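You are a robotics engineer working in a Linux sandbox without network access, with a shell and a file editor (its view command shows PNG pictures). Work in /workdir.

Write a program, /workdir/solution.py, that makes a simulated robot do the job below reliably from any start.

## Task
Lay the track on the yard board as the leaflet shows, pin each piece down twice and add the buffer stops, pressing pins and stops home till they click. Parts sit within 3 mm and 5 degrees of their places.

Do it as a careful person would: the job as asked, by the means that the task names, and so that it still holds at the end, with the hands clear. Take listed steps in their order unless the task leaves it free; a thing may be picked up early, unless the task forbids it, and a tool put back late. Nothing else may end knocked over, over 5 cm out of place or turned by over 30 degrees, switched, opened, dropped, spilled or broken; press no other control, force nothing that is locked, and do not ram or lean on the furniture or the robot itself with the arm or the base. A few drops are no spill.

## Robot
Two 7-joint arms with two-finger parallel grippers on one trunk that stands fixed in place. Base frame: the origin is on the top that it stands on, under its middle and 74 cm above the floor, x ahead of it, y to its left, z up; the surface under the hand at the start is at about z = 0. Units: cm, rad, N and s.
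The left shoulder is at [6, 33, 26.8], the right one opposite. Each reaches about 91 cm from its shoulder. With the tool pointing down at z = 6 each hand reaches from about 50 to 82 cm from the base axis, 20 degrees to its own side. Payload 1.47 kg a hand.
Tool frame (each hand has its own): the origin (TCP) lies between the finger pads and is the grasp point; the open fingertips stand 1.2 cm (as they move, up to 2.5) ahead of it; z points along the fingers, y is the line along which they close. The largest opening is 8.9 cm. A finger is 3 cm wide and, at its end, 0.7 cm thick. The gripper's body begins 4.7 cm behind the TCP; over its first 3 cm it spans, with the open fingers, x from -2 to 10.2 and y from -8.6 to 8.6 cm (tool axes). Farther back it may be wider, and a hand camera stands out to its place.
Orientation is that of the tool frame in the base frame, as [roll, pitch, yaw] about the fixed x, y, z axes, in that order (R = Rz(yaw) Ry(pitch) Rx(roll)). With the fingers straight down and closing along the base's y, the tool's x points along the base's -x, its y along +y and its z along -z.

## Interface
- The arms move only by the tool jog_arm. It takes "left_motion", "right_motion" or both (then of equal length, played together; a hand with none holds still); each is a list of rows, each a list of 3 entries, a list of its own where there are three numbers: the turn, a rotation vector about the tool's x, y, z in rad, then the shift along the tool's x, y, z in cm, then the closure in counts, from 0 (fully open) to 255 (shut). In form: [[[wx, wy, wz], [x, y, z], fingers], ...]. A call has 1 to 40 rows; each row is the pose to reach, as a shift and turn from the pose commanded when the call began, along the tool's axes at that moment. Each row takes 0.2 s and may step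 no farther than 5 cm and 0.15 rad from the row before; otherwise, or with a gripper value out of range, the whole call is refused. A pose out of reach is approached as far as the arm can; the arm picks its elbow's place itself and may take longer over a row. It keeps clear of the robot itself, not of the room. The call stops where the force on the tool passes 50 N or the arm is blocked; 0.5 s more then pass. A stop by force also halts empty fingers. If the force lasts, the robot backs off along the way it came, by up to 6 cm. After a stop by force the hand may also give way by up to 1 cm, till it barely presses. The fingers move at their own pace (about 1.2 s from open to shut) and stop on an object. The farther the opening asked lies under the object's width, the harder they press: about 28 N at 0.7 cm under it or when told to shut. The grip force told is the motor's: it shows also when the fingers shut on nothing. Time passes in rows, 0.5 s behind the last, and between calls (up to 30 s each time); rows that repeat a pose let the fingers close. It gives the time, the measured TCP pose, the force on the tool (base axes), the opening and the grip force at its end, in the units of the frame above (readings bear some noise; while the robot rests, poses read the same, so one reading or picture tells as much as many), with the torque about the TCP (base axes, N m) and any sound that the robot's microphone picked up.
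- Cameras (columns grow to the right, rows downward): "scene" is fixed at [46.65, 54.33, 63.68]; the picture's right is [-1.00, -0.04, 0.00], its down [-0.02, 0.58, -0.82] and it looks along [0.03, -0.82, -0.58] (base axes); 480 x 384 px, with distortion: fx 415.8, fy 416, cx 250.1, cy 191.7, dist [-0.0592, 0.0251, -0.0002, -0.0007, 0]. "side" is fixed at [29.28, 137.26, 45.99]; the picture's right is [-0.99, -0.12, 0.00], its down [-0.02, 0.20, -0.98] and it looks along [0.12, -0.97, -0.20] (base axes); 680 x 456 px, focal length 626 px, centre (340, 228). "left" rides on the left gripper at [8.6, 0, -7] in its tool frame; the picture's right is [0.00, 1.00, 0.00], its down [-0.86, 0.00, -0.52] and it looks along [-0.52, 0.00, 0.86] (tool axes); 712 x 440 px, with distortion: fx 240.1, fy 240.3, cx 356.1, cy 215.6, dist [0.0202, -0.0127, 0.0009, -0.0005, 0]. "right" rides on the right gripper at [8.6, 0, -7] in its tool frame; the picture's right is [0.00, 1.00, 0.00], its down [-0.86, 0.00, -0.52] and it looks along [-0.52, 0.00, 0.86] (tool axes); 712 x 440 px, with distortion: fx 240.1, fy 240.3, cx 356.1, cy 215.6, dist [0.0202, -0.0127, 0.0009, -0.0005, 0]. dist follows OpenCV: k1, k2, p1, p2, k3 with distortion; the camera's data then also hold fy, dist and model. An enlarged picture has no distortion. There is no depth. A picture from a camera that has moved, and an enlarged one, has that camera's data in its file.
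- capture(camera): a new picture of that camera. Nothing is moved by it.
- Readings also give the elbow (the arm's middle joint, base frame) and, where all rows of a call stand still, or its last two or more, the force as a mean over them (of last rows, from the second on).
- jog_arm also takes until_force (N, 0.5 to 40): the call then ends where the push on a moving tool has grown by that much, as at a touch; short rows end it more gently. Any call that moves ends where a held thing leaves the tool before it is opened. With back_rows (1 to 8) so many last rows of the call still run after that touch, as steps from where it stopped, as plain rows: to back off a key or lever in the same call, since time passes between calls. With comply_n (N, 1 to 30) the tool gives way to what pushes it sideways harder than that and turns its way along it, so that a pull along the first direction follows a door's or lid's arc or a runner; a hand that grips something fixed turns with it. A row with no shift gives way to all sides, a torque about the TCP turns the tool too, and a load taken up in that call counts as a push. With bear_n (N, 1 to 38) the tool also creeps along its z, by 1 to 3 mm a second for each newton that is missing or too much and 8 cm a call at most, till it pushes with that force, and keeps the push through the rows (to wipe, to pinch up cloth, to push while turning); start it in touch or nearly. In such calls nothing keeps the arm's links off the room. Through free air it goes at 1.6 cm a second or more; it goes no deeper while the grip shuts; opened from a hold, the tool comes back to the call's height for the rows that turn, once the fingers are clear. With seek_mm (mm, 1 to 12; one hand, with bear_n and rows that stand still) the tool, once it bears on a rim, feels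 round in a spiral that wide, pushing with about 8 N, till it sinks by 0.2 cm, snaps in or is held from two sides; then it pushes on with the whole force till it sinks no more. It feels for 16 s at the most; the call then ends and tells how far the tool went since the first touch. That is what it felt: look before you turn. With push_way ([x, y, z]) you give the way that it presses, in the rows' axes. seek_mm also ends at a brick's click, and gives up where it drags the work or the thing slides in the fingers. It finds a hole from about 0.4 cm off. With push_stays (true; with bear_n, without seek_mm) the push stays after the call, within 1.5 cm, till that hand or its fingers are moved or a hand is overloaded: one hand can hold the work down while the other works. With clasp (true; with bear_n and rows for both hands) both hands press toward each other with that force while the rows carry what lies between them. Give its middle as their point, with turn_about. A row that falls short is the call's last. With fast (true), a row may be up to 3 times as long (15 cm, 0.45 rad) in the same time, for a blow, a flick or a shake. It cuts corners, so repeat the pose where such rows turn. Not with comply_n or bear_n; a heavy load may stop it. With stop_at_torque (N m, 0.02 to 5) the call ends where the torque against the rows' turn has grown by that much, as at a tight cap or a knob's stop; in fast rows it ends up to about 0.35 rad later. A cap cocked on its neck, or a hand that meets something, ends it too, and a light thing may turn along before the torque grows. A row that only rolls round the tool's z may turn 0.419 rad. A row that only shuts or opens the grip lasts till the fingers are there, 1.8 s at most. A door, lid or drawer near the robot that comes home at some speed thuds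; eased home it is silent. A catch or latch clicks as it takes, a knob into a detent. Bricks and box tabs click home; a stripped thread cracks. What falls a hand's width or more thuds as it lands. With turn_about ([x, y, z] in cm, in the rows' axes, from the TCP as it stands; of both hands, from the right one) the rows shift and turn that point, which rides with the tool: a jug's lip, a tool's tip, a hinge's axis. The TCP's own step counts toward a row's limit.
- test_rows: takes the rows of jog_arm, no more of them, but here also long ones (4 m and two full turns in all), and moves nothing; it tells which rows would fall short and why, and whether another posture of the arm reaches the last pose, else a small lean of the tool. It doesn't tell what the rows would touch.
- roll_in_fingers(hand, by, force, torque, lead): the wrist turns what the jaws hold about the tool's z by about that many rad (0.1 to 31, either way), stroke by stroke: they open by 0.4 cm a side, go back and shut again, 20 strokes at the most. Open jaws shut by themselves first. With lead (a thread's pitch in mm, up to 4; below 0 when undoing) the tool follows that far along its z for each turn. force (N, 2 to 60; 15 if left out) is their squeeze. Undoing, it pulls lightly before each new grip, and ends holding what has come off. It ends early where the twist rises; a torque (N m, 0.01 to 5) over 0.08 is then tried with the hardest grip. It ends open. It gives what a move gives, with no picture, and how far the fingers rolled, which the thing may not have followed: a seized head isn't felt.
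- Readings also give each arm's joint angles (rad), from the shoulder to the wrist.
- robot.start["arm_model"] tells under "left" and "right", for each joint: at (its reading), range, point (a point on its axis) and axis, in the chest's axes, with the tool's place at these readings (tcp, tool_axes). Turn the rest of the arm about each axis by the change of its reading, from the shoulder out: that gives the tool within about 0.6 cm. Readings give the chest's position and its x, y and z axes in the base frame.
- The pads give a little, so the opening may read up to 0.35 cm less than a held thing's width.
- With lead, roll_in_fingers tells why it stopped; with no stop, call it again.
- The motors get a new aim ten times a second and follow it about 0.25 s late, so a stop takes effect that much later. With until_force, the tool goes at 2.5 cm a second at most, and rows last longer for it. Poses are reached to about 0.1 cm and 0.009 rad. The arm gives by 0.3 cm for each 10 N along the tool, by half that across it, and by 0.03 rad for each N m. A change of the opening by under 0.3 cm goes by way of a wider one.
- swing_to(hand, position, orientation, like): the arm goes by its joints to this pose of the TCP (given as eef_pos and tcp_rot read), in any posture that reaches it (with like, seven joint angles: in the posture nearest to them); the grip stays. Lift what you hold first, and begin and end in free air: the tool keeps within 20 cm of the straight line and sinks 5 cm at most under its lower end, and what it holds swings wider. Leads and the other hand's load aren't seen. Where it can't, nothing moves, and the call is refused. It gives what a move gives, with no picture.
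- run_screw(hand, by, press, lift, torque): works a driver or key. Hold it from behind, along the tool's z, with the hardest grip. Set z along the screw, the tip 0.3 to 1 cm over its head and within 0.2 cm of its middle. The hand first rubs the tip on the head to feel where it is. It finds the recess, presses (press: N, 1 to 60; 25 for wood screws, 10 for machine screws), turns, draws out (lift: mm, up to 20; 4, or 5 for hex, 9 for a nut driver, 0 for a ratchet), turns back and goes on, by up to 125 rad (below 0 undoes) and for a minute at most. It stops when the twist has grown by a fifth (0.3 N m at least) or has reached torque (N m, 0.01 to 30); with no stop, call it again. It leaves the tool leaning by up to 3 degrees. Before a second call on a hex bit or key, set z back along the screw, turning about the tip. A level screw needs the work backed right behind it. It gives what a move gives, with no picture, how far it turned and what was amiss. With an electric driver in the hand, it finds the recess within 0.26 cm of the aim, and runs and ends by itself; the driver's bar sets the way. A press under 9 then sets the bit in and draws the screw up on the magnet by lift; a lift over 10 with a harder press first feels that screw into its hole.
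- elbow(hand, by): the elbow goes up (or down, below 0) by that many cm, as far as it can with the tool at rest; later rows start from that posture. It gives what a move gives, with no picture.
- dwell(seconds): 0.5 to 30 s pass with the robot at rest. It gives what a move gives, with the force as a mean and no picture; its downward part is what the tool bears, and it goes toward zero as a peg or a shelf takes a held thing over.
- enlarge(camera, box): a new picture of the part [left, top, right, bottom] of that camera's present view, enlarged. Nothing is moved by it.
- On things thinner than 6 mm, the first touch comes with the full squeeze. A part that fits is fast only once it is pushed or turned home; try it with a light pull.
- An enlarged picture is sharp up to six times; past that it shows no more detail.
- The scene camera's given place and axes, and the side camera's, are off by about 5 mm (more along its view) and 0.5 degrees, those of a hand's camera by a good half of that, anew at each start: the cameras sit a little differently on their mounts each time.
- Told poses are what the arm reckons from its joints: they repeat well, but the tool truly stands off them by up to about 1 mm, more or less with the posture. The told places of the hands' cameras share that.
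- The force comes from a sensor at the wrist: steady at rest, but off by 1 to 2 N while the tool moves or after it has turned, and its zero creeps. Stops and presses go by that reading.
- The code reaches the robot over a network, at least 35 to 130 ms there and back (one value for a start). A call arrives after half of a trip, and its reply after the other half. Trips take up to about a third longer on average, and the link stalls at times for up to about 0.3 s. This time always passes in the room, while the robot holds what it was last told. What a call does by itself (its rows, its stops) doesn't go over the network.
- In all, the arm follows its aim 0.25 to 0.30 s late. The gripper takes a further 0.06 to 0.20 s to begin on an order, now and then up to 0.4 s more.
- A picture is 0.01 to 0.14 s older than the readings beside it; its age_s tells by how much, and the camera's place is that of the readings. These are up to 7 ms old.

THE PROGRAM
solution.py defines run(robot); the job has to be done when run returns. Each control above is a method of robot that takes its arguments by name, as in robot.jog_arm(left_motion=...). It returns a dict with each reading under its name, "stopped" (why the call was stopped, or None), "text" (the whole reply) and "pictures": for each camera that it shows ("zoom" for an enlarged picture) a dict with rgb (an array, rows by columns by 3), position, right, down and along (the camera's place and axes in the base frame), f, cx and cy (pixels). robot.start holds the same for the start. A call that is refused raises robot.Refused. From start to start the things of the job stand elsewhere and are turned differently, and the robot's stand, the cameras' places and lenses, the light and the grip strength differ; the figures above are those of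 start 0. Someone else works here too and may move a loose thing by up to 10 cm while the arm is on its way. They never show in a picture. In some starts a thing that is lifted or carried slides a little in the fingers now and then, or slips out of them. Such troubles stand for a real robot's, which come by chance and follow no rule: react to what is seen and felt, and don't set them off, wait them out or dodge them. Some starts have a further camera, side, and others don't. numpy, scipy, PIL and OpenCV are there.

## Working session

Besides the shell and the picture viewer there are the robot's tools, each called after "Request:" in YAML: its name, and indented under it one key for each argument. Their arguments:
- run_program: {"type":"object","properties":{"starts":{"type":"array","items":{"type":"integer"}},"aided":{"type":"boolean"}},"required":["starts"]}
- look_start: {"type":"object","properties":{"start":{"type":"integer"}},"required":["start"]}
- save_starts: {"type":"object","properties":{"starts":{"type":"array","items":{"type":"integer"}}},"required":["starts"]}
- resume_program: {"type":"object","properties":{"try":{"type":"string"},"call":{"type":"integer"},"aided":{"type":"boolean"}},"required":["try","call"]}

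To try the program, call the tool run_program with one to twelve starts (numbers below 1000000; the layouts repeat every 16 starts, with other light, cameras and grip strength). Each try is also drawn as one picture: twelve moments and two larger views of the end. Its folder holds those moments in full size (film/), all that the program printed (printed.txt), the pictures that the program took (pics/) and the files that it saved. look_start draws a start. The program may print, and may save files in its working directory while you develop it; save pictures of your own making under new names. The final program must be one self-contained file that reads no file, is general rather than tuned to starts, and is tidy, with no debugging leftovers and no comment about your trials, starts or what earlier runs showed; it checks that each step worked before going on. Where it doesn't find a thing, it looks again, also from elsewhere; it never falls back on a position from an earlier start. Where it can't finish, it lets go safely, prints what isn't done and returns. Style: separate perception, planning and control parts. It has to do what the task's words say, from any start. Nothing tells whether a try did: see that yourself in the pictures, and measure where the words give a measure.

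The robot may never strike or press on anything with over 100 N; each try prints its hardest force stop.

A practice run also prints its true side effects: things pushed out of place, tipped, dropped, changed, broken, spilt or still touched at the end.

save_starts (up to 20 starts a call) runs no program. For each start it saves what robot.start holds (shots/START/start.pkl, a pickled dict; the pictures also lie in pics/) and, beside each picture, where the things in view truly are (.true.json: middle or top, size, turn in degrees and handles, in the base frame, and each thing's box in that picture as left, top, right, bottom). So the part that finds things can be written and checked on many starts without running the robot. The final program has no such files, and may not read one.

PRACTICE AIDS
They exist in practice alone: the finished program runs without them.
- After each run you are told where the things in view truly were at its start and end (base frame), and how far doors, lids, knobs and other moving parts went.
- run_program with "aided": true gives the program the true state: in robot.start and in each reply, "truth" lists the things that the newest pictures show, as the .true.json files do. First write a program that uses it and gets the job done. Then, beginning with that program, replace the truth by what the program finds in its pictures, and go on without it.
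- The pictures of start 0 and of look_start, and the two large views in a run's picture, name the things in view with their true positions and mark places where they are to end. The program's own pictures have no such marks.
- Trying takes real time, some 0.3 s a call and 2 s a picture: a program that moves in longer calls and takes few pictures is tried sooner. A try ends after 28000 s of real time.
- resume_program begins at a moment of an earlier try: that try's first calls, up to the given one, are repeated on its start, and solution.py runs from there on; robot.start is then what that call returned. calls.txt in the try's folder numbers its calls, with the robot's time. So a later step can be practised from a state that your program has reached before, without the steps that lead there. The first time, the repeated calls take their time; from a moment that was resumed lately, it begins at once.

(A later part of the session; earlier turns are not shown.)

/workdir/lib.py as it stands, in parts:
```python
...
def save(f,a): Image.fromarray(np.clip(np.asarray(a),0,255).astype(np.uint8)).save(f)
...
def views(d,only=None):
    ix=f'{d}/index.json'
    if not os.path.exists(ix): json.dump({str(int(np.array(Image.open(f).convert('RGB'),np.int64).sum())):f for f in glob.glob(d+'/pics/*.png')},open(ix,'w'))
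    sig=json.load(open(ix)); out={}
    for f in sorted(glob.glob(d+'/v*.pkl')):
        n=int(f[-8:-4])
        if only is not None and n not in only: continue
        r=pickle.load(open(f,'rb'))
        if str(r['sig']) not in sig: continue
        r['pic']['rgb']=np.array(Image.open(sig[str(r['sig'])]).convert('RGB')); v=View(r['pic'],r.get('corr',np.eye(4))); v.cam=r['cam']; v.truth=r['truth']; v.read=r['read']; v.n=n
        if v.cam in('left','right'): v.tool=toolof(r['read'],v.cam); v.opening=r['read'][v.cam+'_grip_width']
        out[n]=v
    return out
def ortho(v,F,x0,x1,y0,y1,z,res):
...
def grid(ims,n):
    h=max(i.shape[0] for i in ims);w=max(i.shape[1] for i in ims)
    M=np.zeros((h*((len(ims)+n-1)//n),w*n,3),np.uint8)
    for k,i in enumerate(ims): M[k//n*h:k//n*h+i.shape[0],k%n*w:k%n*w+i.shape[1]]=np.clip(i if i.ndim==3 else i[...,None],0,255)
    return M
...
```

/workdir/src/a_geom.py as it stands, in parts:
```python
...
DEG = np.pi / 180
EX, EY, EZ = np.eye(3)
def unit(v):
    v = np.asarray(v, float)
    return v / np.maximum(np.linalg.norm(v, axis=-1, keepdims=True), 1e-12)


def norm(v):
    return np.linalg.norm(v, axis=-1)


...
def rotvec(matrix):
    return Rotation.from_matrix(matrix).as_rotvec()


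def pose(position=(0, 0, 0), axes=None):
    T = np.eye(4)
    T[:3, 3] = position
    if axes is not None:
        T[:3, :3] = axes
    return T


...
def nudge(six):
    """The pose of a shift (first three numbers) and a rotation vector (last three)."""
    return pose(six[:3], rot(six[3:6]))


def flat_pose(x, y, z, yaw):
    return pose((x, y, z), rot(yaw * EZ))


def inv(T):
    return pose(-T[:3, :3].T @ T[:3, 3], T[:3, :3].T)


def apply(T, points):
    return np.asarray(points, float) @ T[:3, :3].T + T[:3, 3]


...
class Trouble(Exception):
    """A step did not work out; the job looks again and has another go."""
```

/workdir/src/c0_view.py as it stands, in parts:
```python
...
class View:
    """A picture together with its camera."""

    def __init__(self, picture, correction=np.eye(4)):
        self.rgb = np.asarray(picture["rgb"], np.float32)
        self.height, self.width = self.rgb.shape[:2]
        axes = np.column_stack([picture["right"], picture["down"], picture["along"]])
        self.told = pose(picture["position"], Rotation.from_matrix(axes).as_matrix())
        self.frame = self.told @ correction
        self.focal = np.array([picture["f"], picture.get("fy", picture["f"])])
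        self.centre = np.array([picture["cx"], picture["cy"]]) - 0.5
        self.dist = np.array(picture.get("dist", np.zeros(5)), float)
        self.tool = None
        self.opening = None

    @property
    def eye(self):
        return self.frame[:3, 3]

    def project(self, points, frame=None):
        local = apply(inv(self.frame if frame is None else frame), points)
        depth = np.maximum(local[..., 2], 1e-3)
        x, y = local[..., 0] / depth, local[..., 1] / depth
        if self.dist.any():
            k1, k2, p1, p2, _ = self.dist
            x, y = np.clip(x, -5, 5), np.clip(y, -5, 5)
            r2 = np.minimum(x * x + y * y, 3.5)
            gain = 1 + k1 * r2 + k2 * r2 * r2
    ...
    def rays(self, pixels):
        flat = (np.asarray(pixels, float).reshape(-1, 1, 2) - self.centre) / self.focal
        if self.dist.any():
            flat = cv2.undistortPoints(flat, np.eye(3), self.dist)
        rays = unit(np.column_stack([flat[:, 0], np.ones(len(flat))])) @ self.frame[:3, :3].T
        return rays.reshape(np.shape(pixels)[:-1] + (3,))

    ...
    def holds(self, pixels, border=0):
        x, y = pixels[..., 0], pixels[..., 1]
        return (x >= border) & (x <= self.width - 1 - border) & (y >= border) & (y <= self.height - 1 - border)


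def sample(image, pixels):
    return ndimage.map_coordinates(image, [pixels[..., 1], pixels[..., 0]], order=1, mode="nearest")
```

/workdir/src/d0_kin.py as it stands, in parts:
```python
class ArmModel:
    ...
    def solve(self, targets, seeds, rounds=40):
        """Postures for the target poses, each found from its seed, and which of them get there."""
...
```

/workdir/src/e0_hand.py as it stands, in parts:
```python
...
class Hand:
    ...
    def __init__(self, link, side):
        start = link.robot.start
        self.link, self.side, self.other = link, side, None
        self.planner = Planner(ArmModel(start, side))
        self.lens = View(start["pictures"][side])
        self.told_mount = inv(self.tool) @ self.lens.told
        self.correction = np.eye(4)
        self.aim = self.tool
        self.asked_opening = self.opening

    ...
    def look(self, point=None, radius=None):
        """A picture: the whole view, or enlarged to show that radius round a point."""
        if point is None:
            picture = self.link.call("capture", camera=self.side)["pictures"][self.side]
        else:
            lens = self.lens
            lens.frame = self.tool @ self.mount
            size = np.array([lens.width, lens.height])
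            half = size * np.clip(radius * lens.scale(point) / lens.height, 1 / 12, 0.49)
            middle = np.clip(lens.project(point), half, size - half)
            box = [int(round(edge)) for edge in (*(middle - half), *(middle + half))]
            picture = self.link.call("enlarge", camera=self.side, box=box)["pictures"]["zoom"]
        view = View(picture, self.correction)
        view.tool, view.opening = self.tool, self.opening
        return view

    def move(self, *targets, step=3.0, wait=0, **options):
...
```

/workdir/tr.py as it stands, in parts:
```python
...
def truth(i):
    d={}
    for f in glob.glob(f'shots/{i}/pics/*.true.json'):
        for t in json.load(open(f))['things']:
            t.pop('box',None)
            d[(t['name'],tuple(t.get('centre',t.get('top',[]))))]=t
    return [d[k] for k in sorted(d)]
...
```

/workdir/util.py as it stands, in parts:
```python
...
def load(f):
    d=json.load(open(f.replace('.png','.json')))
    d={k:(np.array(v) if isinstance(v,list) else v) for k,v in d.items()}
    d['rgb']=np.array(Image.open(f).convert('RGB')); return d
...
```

View /workdir/v/a.png

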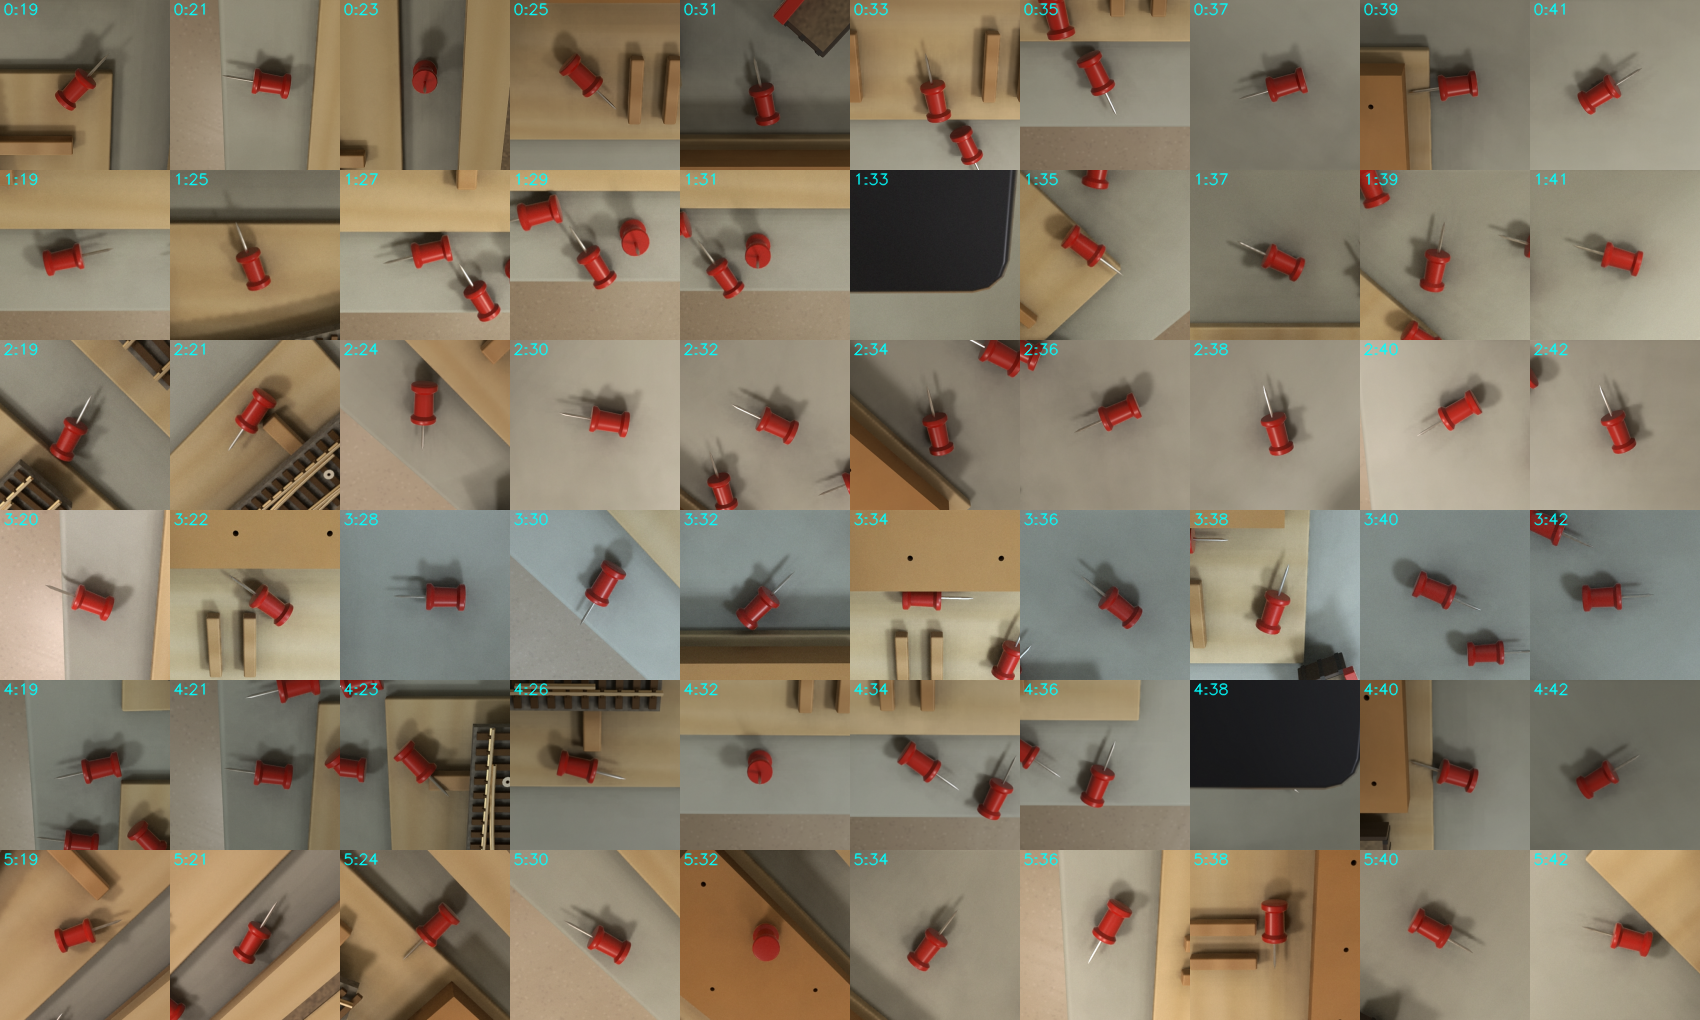

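View /workdir/v/b.png

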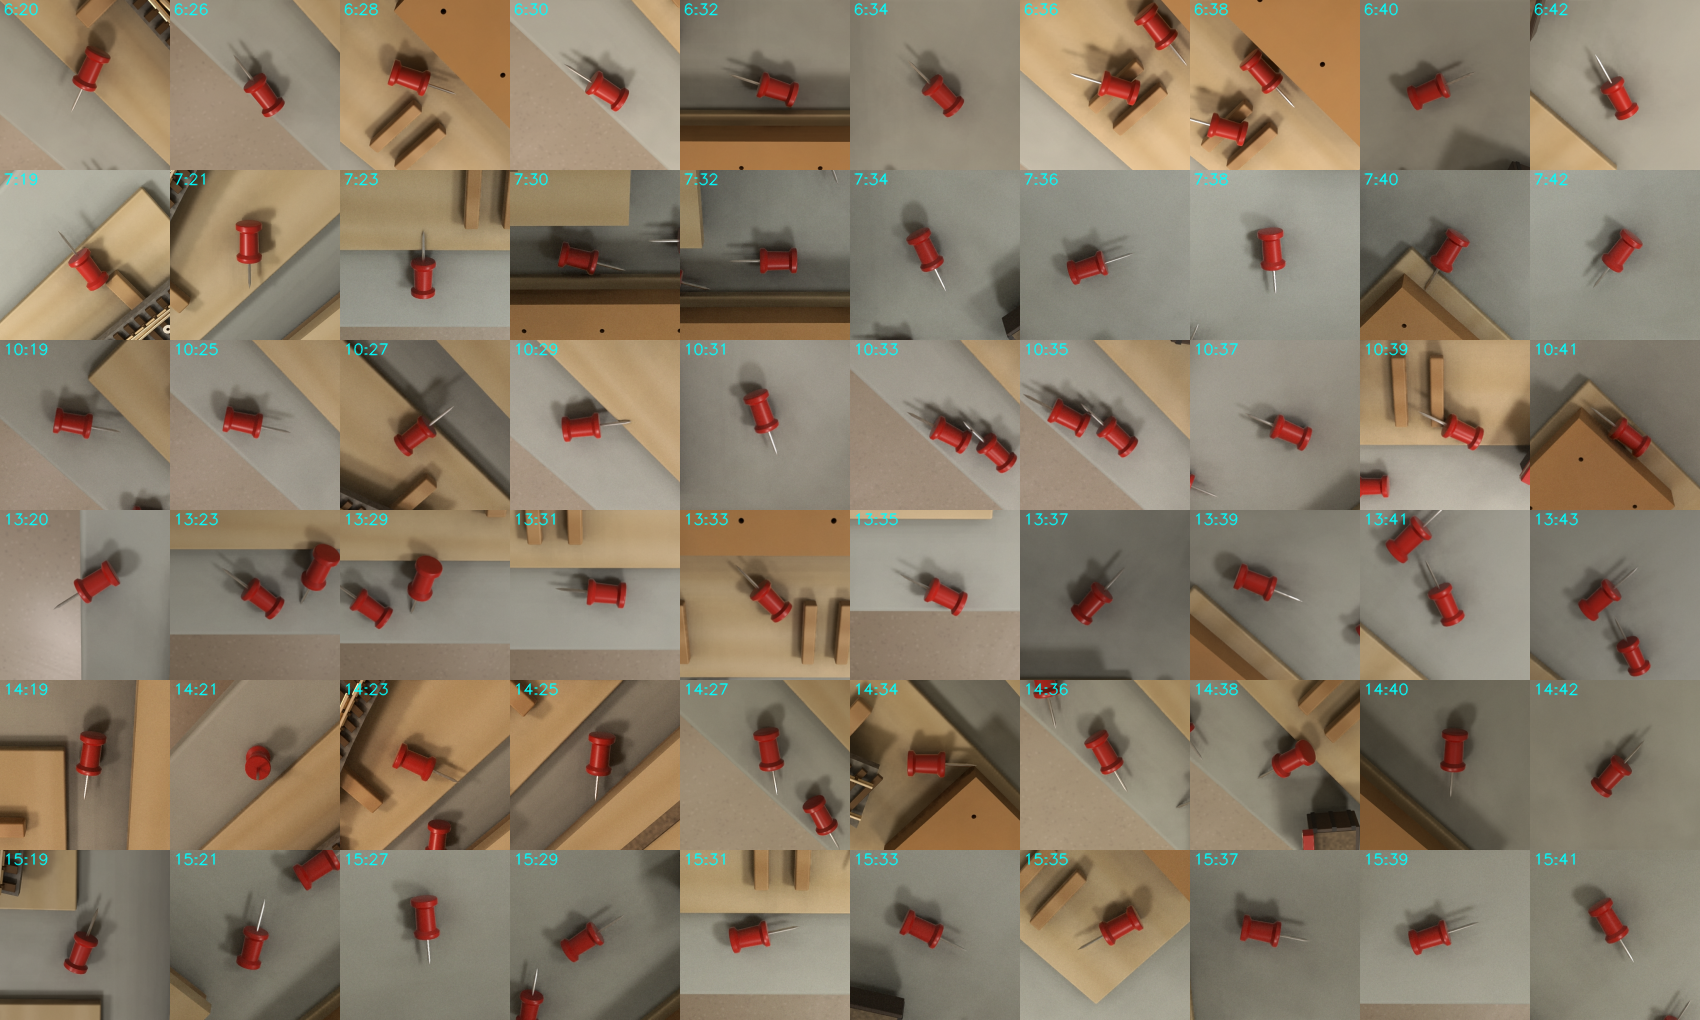

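```bash
cd /workdir; cat > src/b_parts.py <<'E'
# ======================================================================================
# The shapes of the gripper and of the kit
# ======================================================================================

FULL_OPENING = 8.9
TRAVEL_FLOOR = 7.0


def fingertip(opening):
    """How far the fingertips stand ahead of the TCP; the fingers swing on 5.5 cm links."""
    return float(np.sqrt(5.5 ** 2 - (opening / 2 - 0.9) ** 2) - 3.0)


# The board's frame lies on the table under its middle, x toward the buffer stops.
BOARD_TOP = 2.1
BOARD_HALF = np.array([28.5, 8.0])
CURVE_RADIUS, CURVE_ANGLE = 43.8, 22.5 * DEG
PIECE_LENGTH = CURVE_RADIUS * np.sin(CURVE_ANGLE)
ROAD_OFFSET = CURVE_RADIUS * (1 - np.cos(CURVE_ANGLE))
TRACK_START = -26.2
TRACK_WIDTH, TRACK_HEIGHT, RING_HEIGHT = 3.3, 1.1, 0.8
RING_SHARES = np.array([2.5, 14.5]) / 17
SOCKETS = np.array([[26.2, ROAD_OFFSET, BOARD_TOP], [26.2, -ROAD_OFFSET, BOARD_TOP]])


def road(bend, shares, offset=0.0):
    """Points beside the middle line of a road that starts along x and bends left (1), right (-1) or not."""
    shares = np.asarray(shares, float)
    if not bend:
        return np.stack([PIECE_LENGTH * shares, offset + 0 * shares, 0 * shares], axis=-1)
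    angle, radius = CURVE_ANGLE * shares, CURVE_RADIUS - bend * offset
    return np.stack([radius * np.sin(angle), bend * (CURVE_RADIUS - radius * np.cos(angle)), 0 * angle], axis=-1)


# A piece's frame lies on its underside where its roads start; the rings sit on the first road.
ROADS = {"straight": (0,), "curve": (-1,), "point": (0, 1)}


def rings_of(kind):
    return road(ROADS[kind][0], RING_SHARES) + RING_HEIGHT * EZ


LAYOUT = [("point", flat_pose(TRACK_START, -ROAD_OFFSET, BOARD_TOP, 0)),
          ("straight", flat_pose(TRACK_START + PIECE_LENGTH, -ROAD_OFFSET, BOARD_TOP, 0)),
          ("straight", flat_pose(TRACK_START + 2 * PIECE_LENGTH, -ROAD_OFFSET, BOARD_TOP, 0)),
          ("curve", flat_pose(TRACK_START + PIECE_LENGTH, 0, BOARD_TOP, CURVE_ANGLE)),
          ("straight", flat_pose(TRACK_START + 2 * PIECE_LENGTH, ROAD_OFFSET, BOARD_TOP, 0))]
HOLES = np.vstack([apply(place, rings_of(kind) * (1, 1, 0)) for kind, place in LAYOUT])


E
python3 - <<'E'
s=open('/workdir/src/c0_view.py').read()
s=s.replace('''    def __init__(self, picture, correction=np.eye(4)):''','''    def __init__(self, picture, tool=None, mount=None, opening=None):''')
s=s.replace('''        self.told = pose(picture["position"], Rotation.from_matrix(axes).as_matrix())
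        self.frame = self.told @ correction
''','''        self.frame = pose(picture["position"], Rotation.from_matrix(axes).as_matrix())
        if tool is not None:
            self.frame = tool @ mount
''').replace('''        self.tool = None
        self.opening = None
''','''        self.tool, self.opening = tool, opening
        self.gray = self.rgb.mean(axis=2)
''')
open('/workdir/src/c0_view.py','w').write(s)
s=open('/workdir/src/e0_hand.py').read()
s=s.replace('''        self.told_mount = inv(self.tool) @ self.lens.told
        self.correction = np.eye(4)
''','''        self.mount = inv(self.tool) @ self.lens.frame
''').replace('''    @property
    def mount(self):
        return self.told_mount @ self.correction

''','').replace('''        view = View(picture, self.correction)
        view.tool, view.opening = self.tool, self.opening
        return view
''','''        return View(picture, self.tool, self.mount, self.opening)
''')
open('/workdir/src/e0_hand.py','w').write(s)
s=open('/workdir/lib.py').read()
s=s.replace("v=View(r['pic'],r.get('corr',np.eye(4)))","v=View(r['pic']); v.told=v.frame").replace("        out[n]=v\n","        if r.get('mount') is not None: v.frame=v.tool@r['mount']\n        elif (d,v.cam) in MOUNTS: v.frame=v.tool@MOUNTS[d,v.cam]\n        out[n]=v\n")
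s+='''MOUNTS=pickle.load(open('/workdir/exp/mounts.pkl','rb')) if os.path.exists('/workdir/exp/mounts.pkl') else {}
NOM=pose([8.6,0,-7],Rotation.from_matrix(np.array([[0,1,0],[-.8556,0,-.5177],[-.5177,0,.8556]]).T).as_matrix())
def runs(p): return sorted(glob.glob('runs/%s_*'%p),key=lambda s:int(s.split('start')[1]))
def trueboard(d):
    import tr
    t=[t for t in tr.truth(int(d.split('start')[1])%16) if t['name']=='yard board'][0]; return flat_pose(*t['centre'][:2],0,t['yaw']*DEG)
'''
open('/workdir/lib.py','w').write(s)
E
cat > src/c1_calib.py <<'E'
def finger_outlines(opening):
    """Corner points of the blocks that make up the fingers and the gripper's body, in the tool frame."""
    half, tip = opening / 2, fingertip(opening)
    blocks = [((-1.7, half - 0.03, tip - 3.9), (1.7, half + 0.8, tip + 0.05)),
              ((-1.1, half, tip - 4), (1.1, half + 1.45, tip - 1)),
              ((-1.6, half, -8), (1.6, half + 2.2, tip - 3.6)),
              ((-1.2, half + 1, -8), (1.2, half + 6.5, tip - 4.8))]
    corners = np.array([(i, j, k) for i in (0, 1) for j in (0, 1) for k in (0, 1)])
    outlines = [np.where(corners, high, low) * (1, side, 1) for low, high in blocks for side in (-1, 1)]
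    return outlines + [np.where(corners, (3.3, 9, -4.5), (-3.3, -9, -8))]


def hidden_by_fingers(view, tool=None, opening=None):
    """The pixels that a gripper covers: the camera's own, or the one given."""
    mask = np.zeros((view.height, view.width), np.uint8)
    if tool is None:
        tool, opening = view.tool, view.opening
    if tool is not None:
        for corners in finger_outlines(opening):
            cv2.fillConvexPoly(mask, cv2.convexHull(np.round(view.project(apply(tool, corners))).astype(np.int32)), 1)
    return mask.astype(bool)


def in_sight(view, points, border=6):
    pixels = view.project(points)
    covered = ndimage.maximum_filter(hidden_by_fingers(view), 2 * border + 1)
    return view.holds(pixels, border) & (sample(covered.astype(np.float32), pixels) < 0.5)


def rising_edges(image, pixels, normals, reach):
    """Along each normal, where the image rises most (in pixels from the given one), and by how much."""
    steps = np.arange(-reach - 3, reach + 3.01, 0.5)
    profile = sample(image, pixels[:, None] + steps[:, None] * normals[:, None])
    slope = ndimage.gaussian_filter1d(profile, 2.0, axis=1, order=1)
    best = 6 + slope[:, 6:-6].argmax(axis=1)
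    before, peak, after = (slope[np.arange(len(best)), best + k] for k in (-1, 0, 1))
    bend = np.minimum(before - 2 * peak + after, -1e-9)
    return steps[best] + 0.5 * np.clip(0.5 * (before - after) / bend, -1, 1), 6 * peak


def image_normals(view, points, tangents, outward, frame=None):
    """Pixels of points on edges, and the edges' outward normals in the picture."""
    pixels = view.project(points, frame)
    along = unit(view.project(points + 0.05 * tangents, frame) - pixels)
    normals = along[:, ::-1] * (1, -1)
    away = view.project(points + 0.05 * outward, frame) - pixels
    return pixels, normals * np.sign(np.sum(normals * away, axis=1, keepdims=True))


# Edges of a finger that show against the background: both ends, from the pad's face and the tip, and the way out.
FINGER_EDGES = np.array([[(-1.1, 0, -0.1), (0.9, 0, -0.1), (0, -1, 0)],
                         [(-1.5, 0, -0.6), (-1.5, 0, -2.8), (0, -1, 0)],
                         [(1.6, 0.7, -0.5), (1.6, 0.7, -1.4), (0, 1, 0)],
                         [(1.5, 0.3, -0.05), (1.5, 0.6, -0.05), (0, 0, 1)]])


def finger_edges(opening):
    """Points on those edges of both fingers, with tangents and ways out, in the tool frame."""
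    parts = []
    for first, last, outward in FINGER_EDGES:
        points = np.linspace(first, last, 8) + (0, opening / 2, fingertip(opening))
        part = np.array([points, np.tile(unit(last - first), (8, 1)), np.tile(outward, (8, 1))])
        parts += [part, part * (1, -1, 1)]
    return np.concatenate(parts, axis=1)


def match_fingers(view, mount, reach):
    """Points on the fingers' edges (tool frame), the pixels where they show and the normals there."""
    points, tangents, outward = finger_edges(view.opening)
    pixels, normals = image_normals(view, points, tangents, outward, mount)
    shade = np.sqrt(ndimage.gaussian_filter(view.gray, 0.7))
    offsets, rises = rising_edges(shade, pixels, normals, reach)
    good = view.holds(pixels, reach + 3) & (rises > 0.8)
    return points[good], (pixels + offsets[:, None] * normals)[good], normals[good]


def finger_misfit(views, matches, mount):
    """How far the fingers' edges show from where this mount puts them, in cm."""
    return np.concatenate([np.sum((view.project(points, mount) - pixels) * normals, axis=1) * 12 / view.focal[0]
                           for view, (points, pixels, normals) in zip(views, matches)])


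MOUNT_SPREAD = np.array([0.3, 0.3, 0.3, 0.15 * DEG, 0.15 * DEG, 0.15 * DEG])


def mount_from_fingers(views, told):
    """The camera's true place on the hand, from pictures of the fingers; the first shows them nearly shut."""
    view = views[0]
    pixels, normals = image_normals(view, *finger_edges(view.opening), told)
    shade = np.sqrt(ndimage.gaussian_filter(view.gray, 2))
    scale = view.focal[0] / 12
    shifts = np.stack(np.meshgrid(*[np.arange(-0.8, 0.8, 0.02) * scale] * 2), axis=-1).reshape(-1, 1, 2)
    contrast = sample(shade, pixels + 4 * normals + shifts) - 1.5 * sample(shade, pixels - 4 * normals + shifts)
    change = np.zeros(6)
    change[:2] = -shifts[contrast.mean(axis=1).argmax(), 0] / scale
    for reach in (14, 6, 3):
        matches = [match_fingers(view, told @ nudge(change), reach) for view in views]
        change = least_squares(lambda x: np.r_[finger_misfit(views, matches, told @ nudge(x)) / 0.02, x / MOUNT_SPREAD],
                               change, loss="cauchy" if reach < 14 else "soft_l1", f_scale=1.5).x
    misfit = np.abs(finger_misfit(views, matches, told @ nudge(change)))
    if np.sum(misfit < 0.025) < 42 * len(views):
        raise Trouble("the fingers do not show clearly")
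    return told @ nudge(change)


def patch(view, image, centre, radius, cell):
    """The image as seen from straight above on the level of centre, and the cells' places."""
    steps = np.arange(-round(radius / cell), round(radius / cell) + 1) * cell
    places = centre + np.stack([*np.meshgrid(steps, steps), np.zeros((len(steps),) * 2)], axis=-1)
    return sample(image, view.project(places)), places


def peak_place(score, places):
    """Where the score is highest, to a part of a cell, and its value there."""
    i, j = np.unravel_index(score[1:-1, 1:-1].argmax(), score[1:-1, 1:-1].shape)
    around = score[i:i + 3, j:j + 3]
    place = places[i + 1, j + 1].copy()
    for line, step in ((around[:, 1], places[1, 0] - places[0, 0]), (around[1], places[0, 1] - places[0, 0])):
        place += step * np.clip(0.5 * (line[0] - line[2]) / min(line[0] - 2 * line[1] + line[2], -1e-9), -1, 1)
    return place, float(around[1, 1])


def find_hole(view, guess, reach):
    """The small dark hole near the guess, on its level, or None."""
    cell = 0.03
    gray, places = patch(view, view.gray, guess, reach + 0.4, cell)
    gray = ndimage.gaussian_filter(gray, 0.06 / cell)
    rim = np.abs(np.hypot(*np.mgrid[-11:12, -11:12]) - 10.5) < 0.6
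    darkness = 1 - gray / np.maximum(ndimage.minimum_filter(gray, footprint=rim), 1)
    darkness[norm(places - guess) > reach] = -1
    place, depth = peak_place(darkness, places)
    if depth < 0.15:
        return None
    return peak_place(np.where(norm(places - place) < 0.15, -gray, -255), places)[0]


E
cat > exp/cal.py <<'E'
from lib import *
import lib
D=[]
for d in runs('008'):
    V=list(views(d).values()); B=trueboard(d)
    for h in('right','left'):
        W=[v for v in V if v.cam==h]; k=[i for i,v in enumerate(W) if v.opening<3][0]; F=W[k:k+2]
        try: M=mount_from_fingers(F,NOM)
        except Trouble as e: print(d,h,e); continue
        m=[match_fingers(v,M,3) for v in F]; obs=[]
        if h=='right':
            for v in W[:k]:
                v.frame=v.tool@M
                for j in np.flatnonzero(in_sight(v,apply(B,HOLES),10)):
                    p=find_hole(v,apply(B,HOLES[j]),.7)
                    if p is not None: obs.append((v,j,v.project(p)))
        D.append(dict(d=d,h=h,F=F,M=M,m=m,obs=obs,B=B))
        C=inv(NOM)@M; print(d,h,C[:3,3],rotvec(C[:3,:3])/DEG,[len(a[0]) for a in m],finger_misfit(F,m,M).std().round(4),len(obs))
for e in D:
    for v in e['F']+[o[0] for o in e['obs']]: v.rgb=None; v.gray=None
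def adj(P,w,s):
    loc=P*[1,0,1]-[0,0,fingertip(w)]; y=np.abs(P[:,1])-w/2; sg=np.sign(P[:,1]); Q=P.copy()
    e0=(np.abs(y-FINGER_EDGES[0,0,1])<1e-6)&(loc[:,0]>-1.3); e1=loc[:,0]<-1.3; e2=y>.65; e3=~(e0|e1|e2)
    Q[e0,2]+=s[0]; Q[e1,0]+=s[1]; Q[e2,1]+=s[2]*sg[e2]; Q[e2,0]+=s[3]; Q[e3,2]+=s[4]; Q[e0|e1,1]+=s[5]*sg[e0|e1]
    if w>5: Q[:,2]+=s[6]; Q[:,1]+=s[7]*sg
    return Q
def one(e,s,x):
    M=NOM@nudge(x[:6]); r=[finger_misfit(e['F'],[(adj(P,v.opening,s),a,b) for v,(P,a,b) in zip(e['F'],e['m'])],M)/.02,x[:6]/MOUNT_SPREAD]
    B=e['B']@flat_pose(*x[6:10])
    r+=[(v.project(apply(B,HOLES[j]),v.tool@M)-px)/v.scale(apply(B,HOLES[j]))/.04 for v,j,px in e['obs']]
    return np.concatenate(r+[x[6:10]/[.1,.1,.07,.02]])
X=[np.r_[(inv(NOM)@e['M'])[:3,3],np.zeros(7)] for e in D]; s=np.zeros(8)
for it in range(3):
    H=np.eye(8)/.2**2; g=-s/.2**2
    for i,e in enumerate(D):
        r=least_squares(lambda x:one(e,s,x),X[i],loss='soft_l1'); X[i]=r.x; f=one(e,s,r.x); w=(1+f*f)**-.25
        Jx=np.array([(one(e,s,r.x+1e-5*k)-f)/1e-5 for k in np.eye(10)]).T*w[:,None]; Js=np.array([(one(e,s+1e-4*k,r.x)-f)/1e-4 for k in np.eye(8)]).T*w[:,None]
        A=Js-Jx@np.linalg.lstsq(Jx,Js,rcond=None)[0]; H+=A.T@A; g-=A.T@(f*w)
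        n=sum(len(a[0]) for a in e['m'])
        if it==2: print(e['d'],e['h'],r.x[:3],r.x[3:6]/DEG,r.x[6:9],'fing %.4f holes %.3f'%(f[:n].std()*.02,f[n+6:-4].std()*.04 if e['obs'] else 0))
    s=s+np.linalg.solve(H,g); print('s',s,np.sqrt(np.diag(np.linalg.inv(H))))
pickle.dump({(e['d'],e['h']):NOM@nudge(x[:6]) for e,x in zip(D,X)},open('exp/mounts.pkl','wb'))
E
python3 - < exp/cal.py | tail -42
```

```text
runs/008_start4 right [ 0.202 -0.353 -0.076] [-0.017 -0.075 -0.065] [60, 63] 0.0197 37
runs/008_start4 left [ 0.108 -0.274  0.047] [-0.033  0.138 -0.03 ] [58, 57] 0.0115 0
runs/008_start5 right [ 0.008  0.156 -0.163] [-0.014 -0.29   0.312] [64, 62] 0.0139 38
runs/008_start5 left [-0.066 -0.09   0.409] [-0.026  0.208  0.248] [56, 63] 0.0152 0
runs/008_start6 right [-0.071 -0.22   0.402] [-0.073 -0.035  0.176] [58, 62] 0.022 37
runs/008_start6 left [ 0.127 -0.09   0.296] [-0.155 -0.054 -0.226] [60, 64] 0.0142 0
runs/008_start7 right [ 0.189 -0.193  0.038] [-0.034 -0.003 -0.286] [60, 63] 0.016 38
runs/008_start7 left [ 0.124 -0.32  -0.311] [-0.016  0.168  0.258] [59, 61] 0.0102 0
runs/008_start10 right [-0.027 -0.088  0.221] [-0.044  0.043 -0.184] [62, 61] 0.0206 37
runs/008_start10 left [-0.041 -0.066 -0.07 ] [-0.07  -0.067 -0.061] [62, 64] 0.0143 0
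runs/008_start13 right the fingers do not show clearly
runs/008_start13 left [0.242 0.077 0.429] [-0.121 -0.008 -0.009] [59, 57] 0.0121 0
runs/008_start14 right [-0.114 -0.18   0.523] [ 0.055 -0.342 -0.129] [59, 62] 0.0179 36
runs/008_start14 left [-0.284 -0.057 -0.029] [-0.07  -0.008  0.044] [62, 62] 0.0124 0
runs/008_start15 right [-0.025 -0.157  0.024] [-0.021 -0.102 -0.227] [60, 61] 0.0173 38
runs/008_start15 left [ 0.015 -0.057  0.436] [-0.002 -0.053 -0.219] [54, 64] 0.0164 0
s [ 0.099 -0.055  0.02  -0.067 -0.024  0.016 -0.026  0.039] [0.054 0.063 0.011 0.045 0.023 0.006 0.003 0.023]
s [ 0.109 -0.065  0.023 -0.077 -0.027  0.018 -0.028  0.044] [0.052 0.062 0.011 0.044 0.022 0.006 0.003 0.022]
runs/008_start0 right [-0.07   0.313 -0.247] [ 0.057 -0.082 -0.21 ] [-0.022 -0.077  0.036] fing 0.0108 holes 0.022
runs/008_start0 left [ 0.206 -0.166  0.25 ] [0.027 0.049 0.131] [0. 0. 0.] fing 0.0028 holes 0.000
runs/008_start1 right [-0.404 -0.026 -0.216] [0.028 0.122 0.175] [-0.008 -0.058  0.024] fing 0.0246 holes 0.018
runs/008_start1 left [ 0.287 -0.127  0.343] [0.018 0.195 0.144] [0. 0. 0.] fing 0.0050 holes 0.000
runs/008_start2 right [ 0.421 -0.076  0.503] [ 0.215 -0.245  0.034] [-0.033  0.049 -0.018] fing 0.0155 holes 0.026
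runs/008_start2 left [0.002 0.222 0.206] [-0.139  0.109  0.302] [0. 0. 0.] fing 0.0048 holes 0.000
runs/008_start3 right [ 0.319 -0.285  0.457] [ 0.221 -0.041  0.168] [ 0.029 -0.032 -0.032] fing 0.0283 holes 0.015
runs/008_start3 left [-0.143 -0.231  0.706] [-0.025  0.121 -0.046] [0. 0. 0.] fing 0.0066 holes 0.000
runs/008_start4 right [ 0.209 -0.327 -0.137] [ 0.041 -0.099 -0.08 ] [ 0.087 -0.011 -0.011] fing 0.0166 holes 0.044
runs/008_start4 left [ 0.101 -0.237 -0.016] [ 0.08   0.176 -0.074] [0. 0. 0.] fing 0.0053 holes 0.000
runs/008_start5 right [ 0.015  0.195 -0.227] [ 0.103 -0.315  0.329] [-0.004 -0.027  0.021] fing 0.0093 holes 0.018
runs/008_start5 left [-0.067 -0.056  0.355] [0.066 0.208 0.263] [0. 0. 0.] fing 0.0040 holes 0.000
runs/008_start6 right [-0.055 -0.185  0.348] [ 0.033 -0.097  0.254] [ 0.028 -0.049  0.019] fing 0.0148 holes 0.030
runs/008_start6 left [ 0.13  -0.06   0.239] [-0.075 -0.059 -0.214] [0. 0. 0.] fing 0.0050 holes 0.000
runs/008_start7 right [ 0.175 -0.154 -0.027] [ 0.096  0.074 -0.289] [-0.013 -0.059  0.042] fing 0.0111 holes 0.014
runs/008_start7 left [ 0.123 -0.294 -0.38 ] [0.05  0.182 0.242] [0. 0. 0.] fing 0.0036 holes 0.000
runs/008_start10 right [-0.042 -0.037  0.156] [ 0.148  0.116 -0.181] [ 0.013 -0.023  0.028] fing 0.0188 holes 0.026
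runs/008_start10 left [-0.04  -0.037 -0.13 ] [ 0.002 -0.075 -0.05 ] [0. 0. 0.] fing 0.0057 holes 0.000
runs/008_start13 left [0.242 0.108 0.38 ] [-0.042 -0.001 -0.054] [0. 0. 0.] fing 0.0062 holes 0.000
runs/008_start14 right [-0.126 -0.125  0.465] [ 0.272 -0.33  -0.251] [ 0.109 -0.039 -0.056] fing 0.0122 holes 0.037
runs/008_start14 left [-0.286 -0.034 -0.09 ] [-0.028 -0.023  0.044] [0. 0. 0.] fing 0.0025 holes 0.000
runs/008_start15 right [ 0.003 -0.112 -0.048] [ 0.134 -0.225 -0.207] [ 0.04  -0.083  0.026] fing 0.0122 holes 0.028
runs/008_start15 left [ 0.014 -0.034  0.386] [ 0.04  -0.041 -0.197] [0. 0. 0.] fing 0.0114 holes 0.000
s [ 0.109 -0.066  0.023 -0.078 -0.028  0.018 -0.028  0.045] [0.052 0.062 0.011 0.044 0.022 0.006 0.003 0.022]
```

```bash
cd /workdir; python3 - <<'E'
from lib import *
for d in runs('007'):
  V=views(d,(63,64,66,67,69,70,72,73))
  for a,b in ((63,64),(66,67),(72,73),(67,70)):
    f,z=V[a],V[b]; px=np.stack(np.meshgrid(np.arange(712.),np.arange(440.)),-1)
    w=sample(f.gray,f.project(z.eye+30*z.rays(px)))
    sl=np.s_[10:120,10:-10] if a==67 else np.s_[10:-10,10:-10]
    M=np.eye(2,3,dtype=np.float32); _,M=cv2.findTransformECC(cv2.GaussianBlur(z.gray,(0,0),2)[sl],w[sl].astype(np.float32),M,cv2.MOTION_TRANSLATION)
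    print(d,a,b,'zoom %.2f'%(z.focal[0]/240.1),M[:,2])
d='runs/008_start3'
W=[v for v in views(d).values() if v.cam=='right']; k=[i for i,v in enumerate(W) if v.opening<3][0]; ims=[]
for v in W[k:k+2]:
    im=(255*(v.rgb/255)**.6).astype(np.uint8); P,px,n=match_fingers(v,MOUNTS[d,'right'],3)
    for p,q in zip(v.project(P,MOUNTS[d,'right']),px): cv2.line(im,tuple(q.astype(int)),tuple((q+8*(p-q)).astype(int)),(0,255,0))
    ims.append(im)
save('v/a.png',grid(ims,2))
E
```

```text
runs/007_start9 63 64 zoom 2.22 [ 0.025 -0.2  ]
runs/007_start9 66 67 zoom 2.79 [ 0.087 -0.375]
runs/007_start9 72 73 zoom 4.88 [0.264 0.085]
runs/007_start9 67 70 zoom 3.68 [0.045 0.316]
runs/007_start12 63 64 zoom 2.21 [ 0.058 -0.516]
runs/007_start12 66 67 zoom 2.77 [ 0.204 -0.333]
runs/007_start12 72 73 zoom 4.89 [ 0.225 -0.031]
runs/007_start12 67 70 zoom 3.68 [-1.287 -1.043]
```

View /workdir/v/a.png

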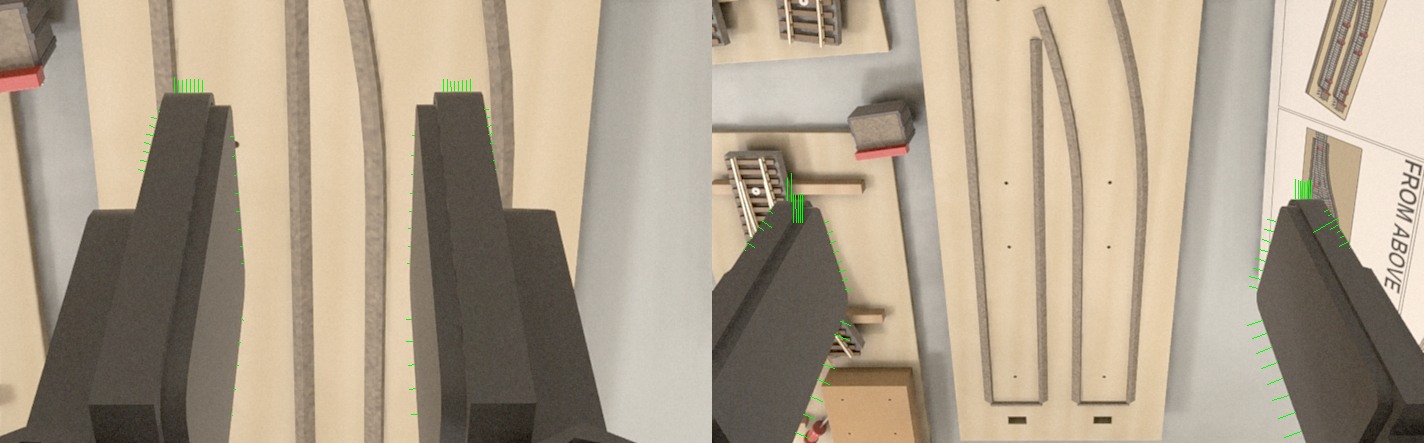

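```bash
cd /workdir; python3 - <<'E'
s=open('src/c1_calib.py').read()
a=s.index('FINGER_EDGES = ');b=s.index('def finger_edges')
s=s[:a]+'''FINGER_EDGES = np.array([[(-1.1, 0.005, 0.015), (0.9, 0.005, 0.015), (0, -1, 0)],
                         [(-1.565, 0.005, -0.6), (-1.565, 0.005, -2.8), (0, -1, 0)],
                         [(1.52, 0.71, -0.5), (1.52, 0.71, -1.4), (0, 1, 0)],
                         [(1.5, 0.3, -0.07), (1.5, 0.6, -0.07), (0, 0, 1)]])


'''+s[b:]
s=s.replace("(0, opening / 2, fingertip(opening))\n        part","(0, 0.5065 * opening, fingertip(opening) - 0.004 * opening)\n        part")
s=s.replace("    shade = np.sqrt(ndimage.gaussian_filter(view.gray, 0.7))\n","    shade = np.sqrt(ndimage.gaussian_filter(view.gray, 0.7))\n")
open('src/c1_calib.py','w').write(s)
from lib import *
for d in runs('008'):
    V=list(views(d).values()); o=[]
    for h in('right','left'):
        W=[v for v in V if v.cam==h]; k=[i for i,v in enumerate(W) if v.opening<3][0]; F=W[k:k+2]
        try: M=mount_from_fingers(F,NOM)
        except Trouble as e: print(d,h,e); continue
        m=np.abs(finger_misfit(F,[match_fingers(v,M,3) for v in F],M))
        MOUNTS.setdefault((d,h),M); P=np.array([0,0,7.])
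        o+=[(m<.012).sum(),apply(M@inv(MOUNTS[d,h]),P)-P]
    print(d,*o)
pickle.dump(MOUNTS,open('exp/mounts.pkl','wb'))
ims=[]
for s,n in ((0,21),(2,30),(7,38),(6,36),(5,32),(1,29)):
    v=views('runs/008_start%d'%s,(n,))[n]; r=v.rgb[150:330,266:446]
    ims.append(np.vstack([cv2.resize(r,None,fx=1.6,fy=1.6,interpolation=cv2.INTER_CUBIC),cv2.resize(np.repeat((r@[1,-2,1])[...,None]*1.5+60,3,2),None,fx=1.6,fy=1.6)]))
save('v/a.png',grid(ims,6))
E
```

```text
runs/008_start0 115 [-0.008  0.001 -0.   ] 122 [-0.001 -0.    -0.   ]
runs/008_start1 84 [ 0.083 -0.021 -0.009] 116 [-0.001 -0.001  0.   ]
runs/008_start2 108 [-0.013  0.009 -0.002] 126 [-0.001 -0.     0.   ]
runs/008_start3 104 [-0.022  0.001  0.006] 105 [-0.001 -0.001  0.   ]
runs/008_start4 108 [ 0.005  0.005 -0.004] 115 [-0.001  0.    -0.   ]
runs/008_start5 116 [-0.006  0.006  0.   ] 119 [-0.002  0.002  0.001]
runs/008_start6 108 [ 0.001  0.    -0.001] 124 [-0.002 -0.     0.001]
runs/008_start7 114 [-0.009 -0.005 -0.   ] 119 [-0.001 -0.     0.001]
runs/008_start10 109 [-0.016 -0.004 -0.001] 119 [-0.001 -0.     0.001]
runs/008_start13 right the fingers do not show clearly
runs/008_start13 115 [-0.001  0.     0.   ]
runs/008_start14 115 [-0.005  0.005 -0.003] 124 [-0.002  0.     0.   ]
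runs/008_start15 108 [-0.01   0.011 -0.001] 112 [-0.005  0.001  0.001]
```

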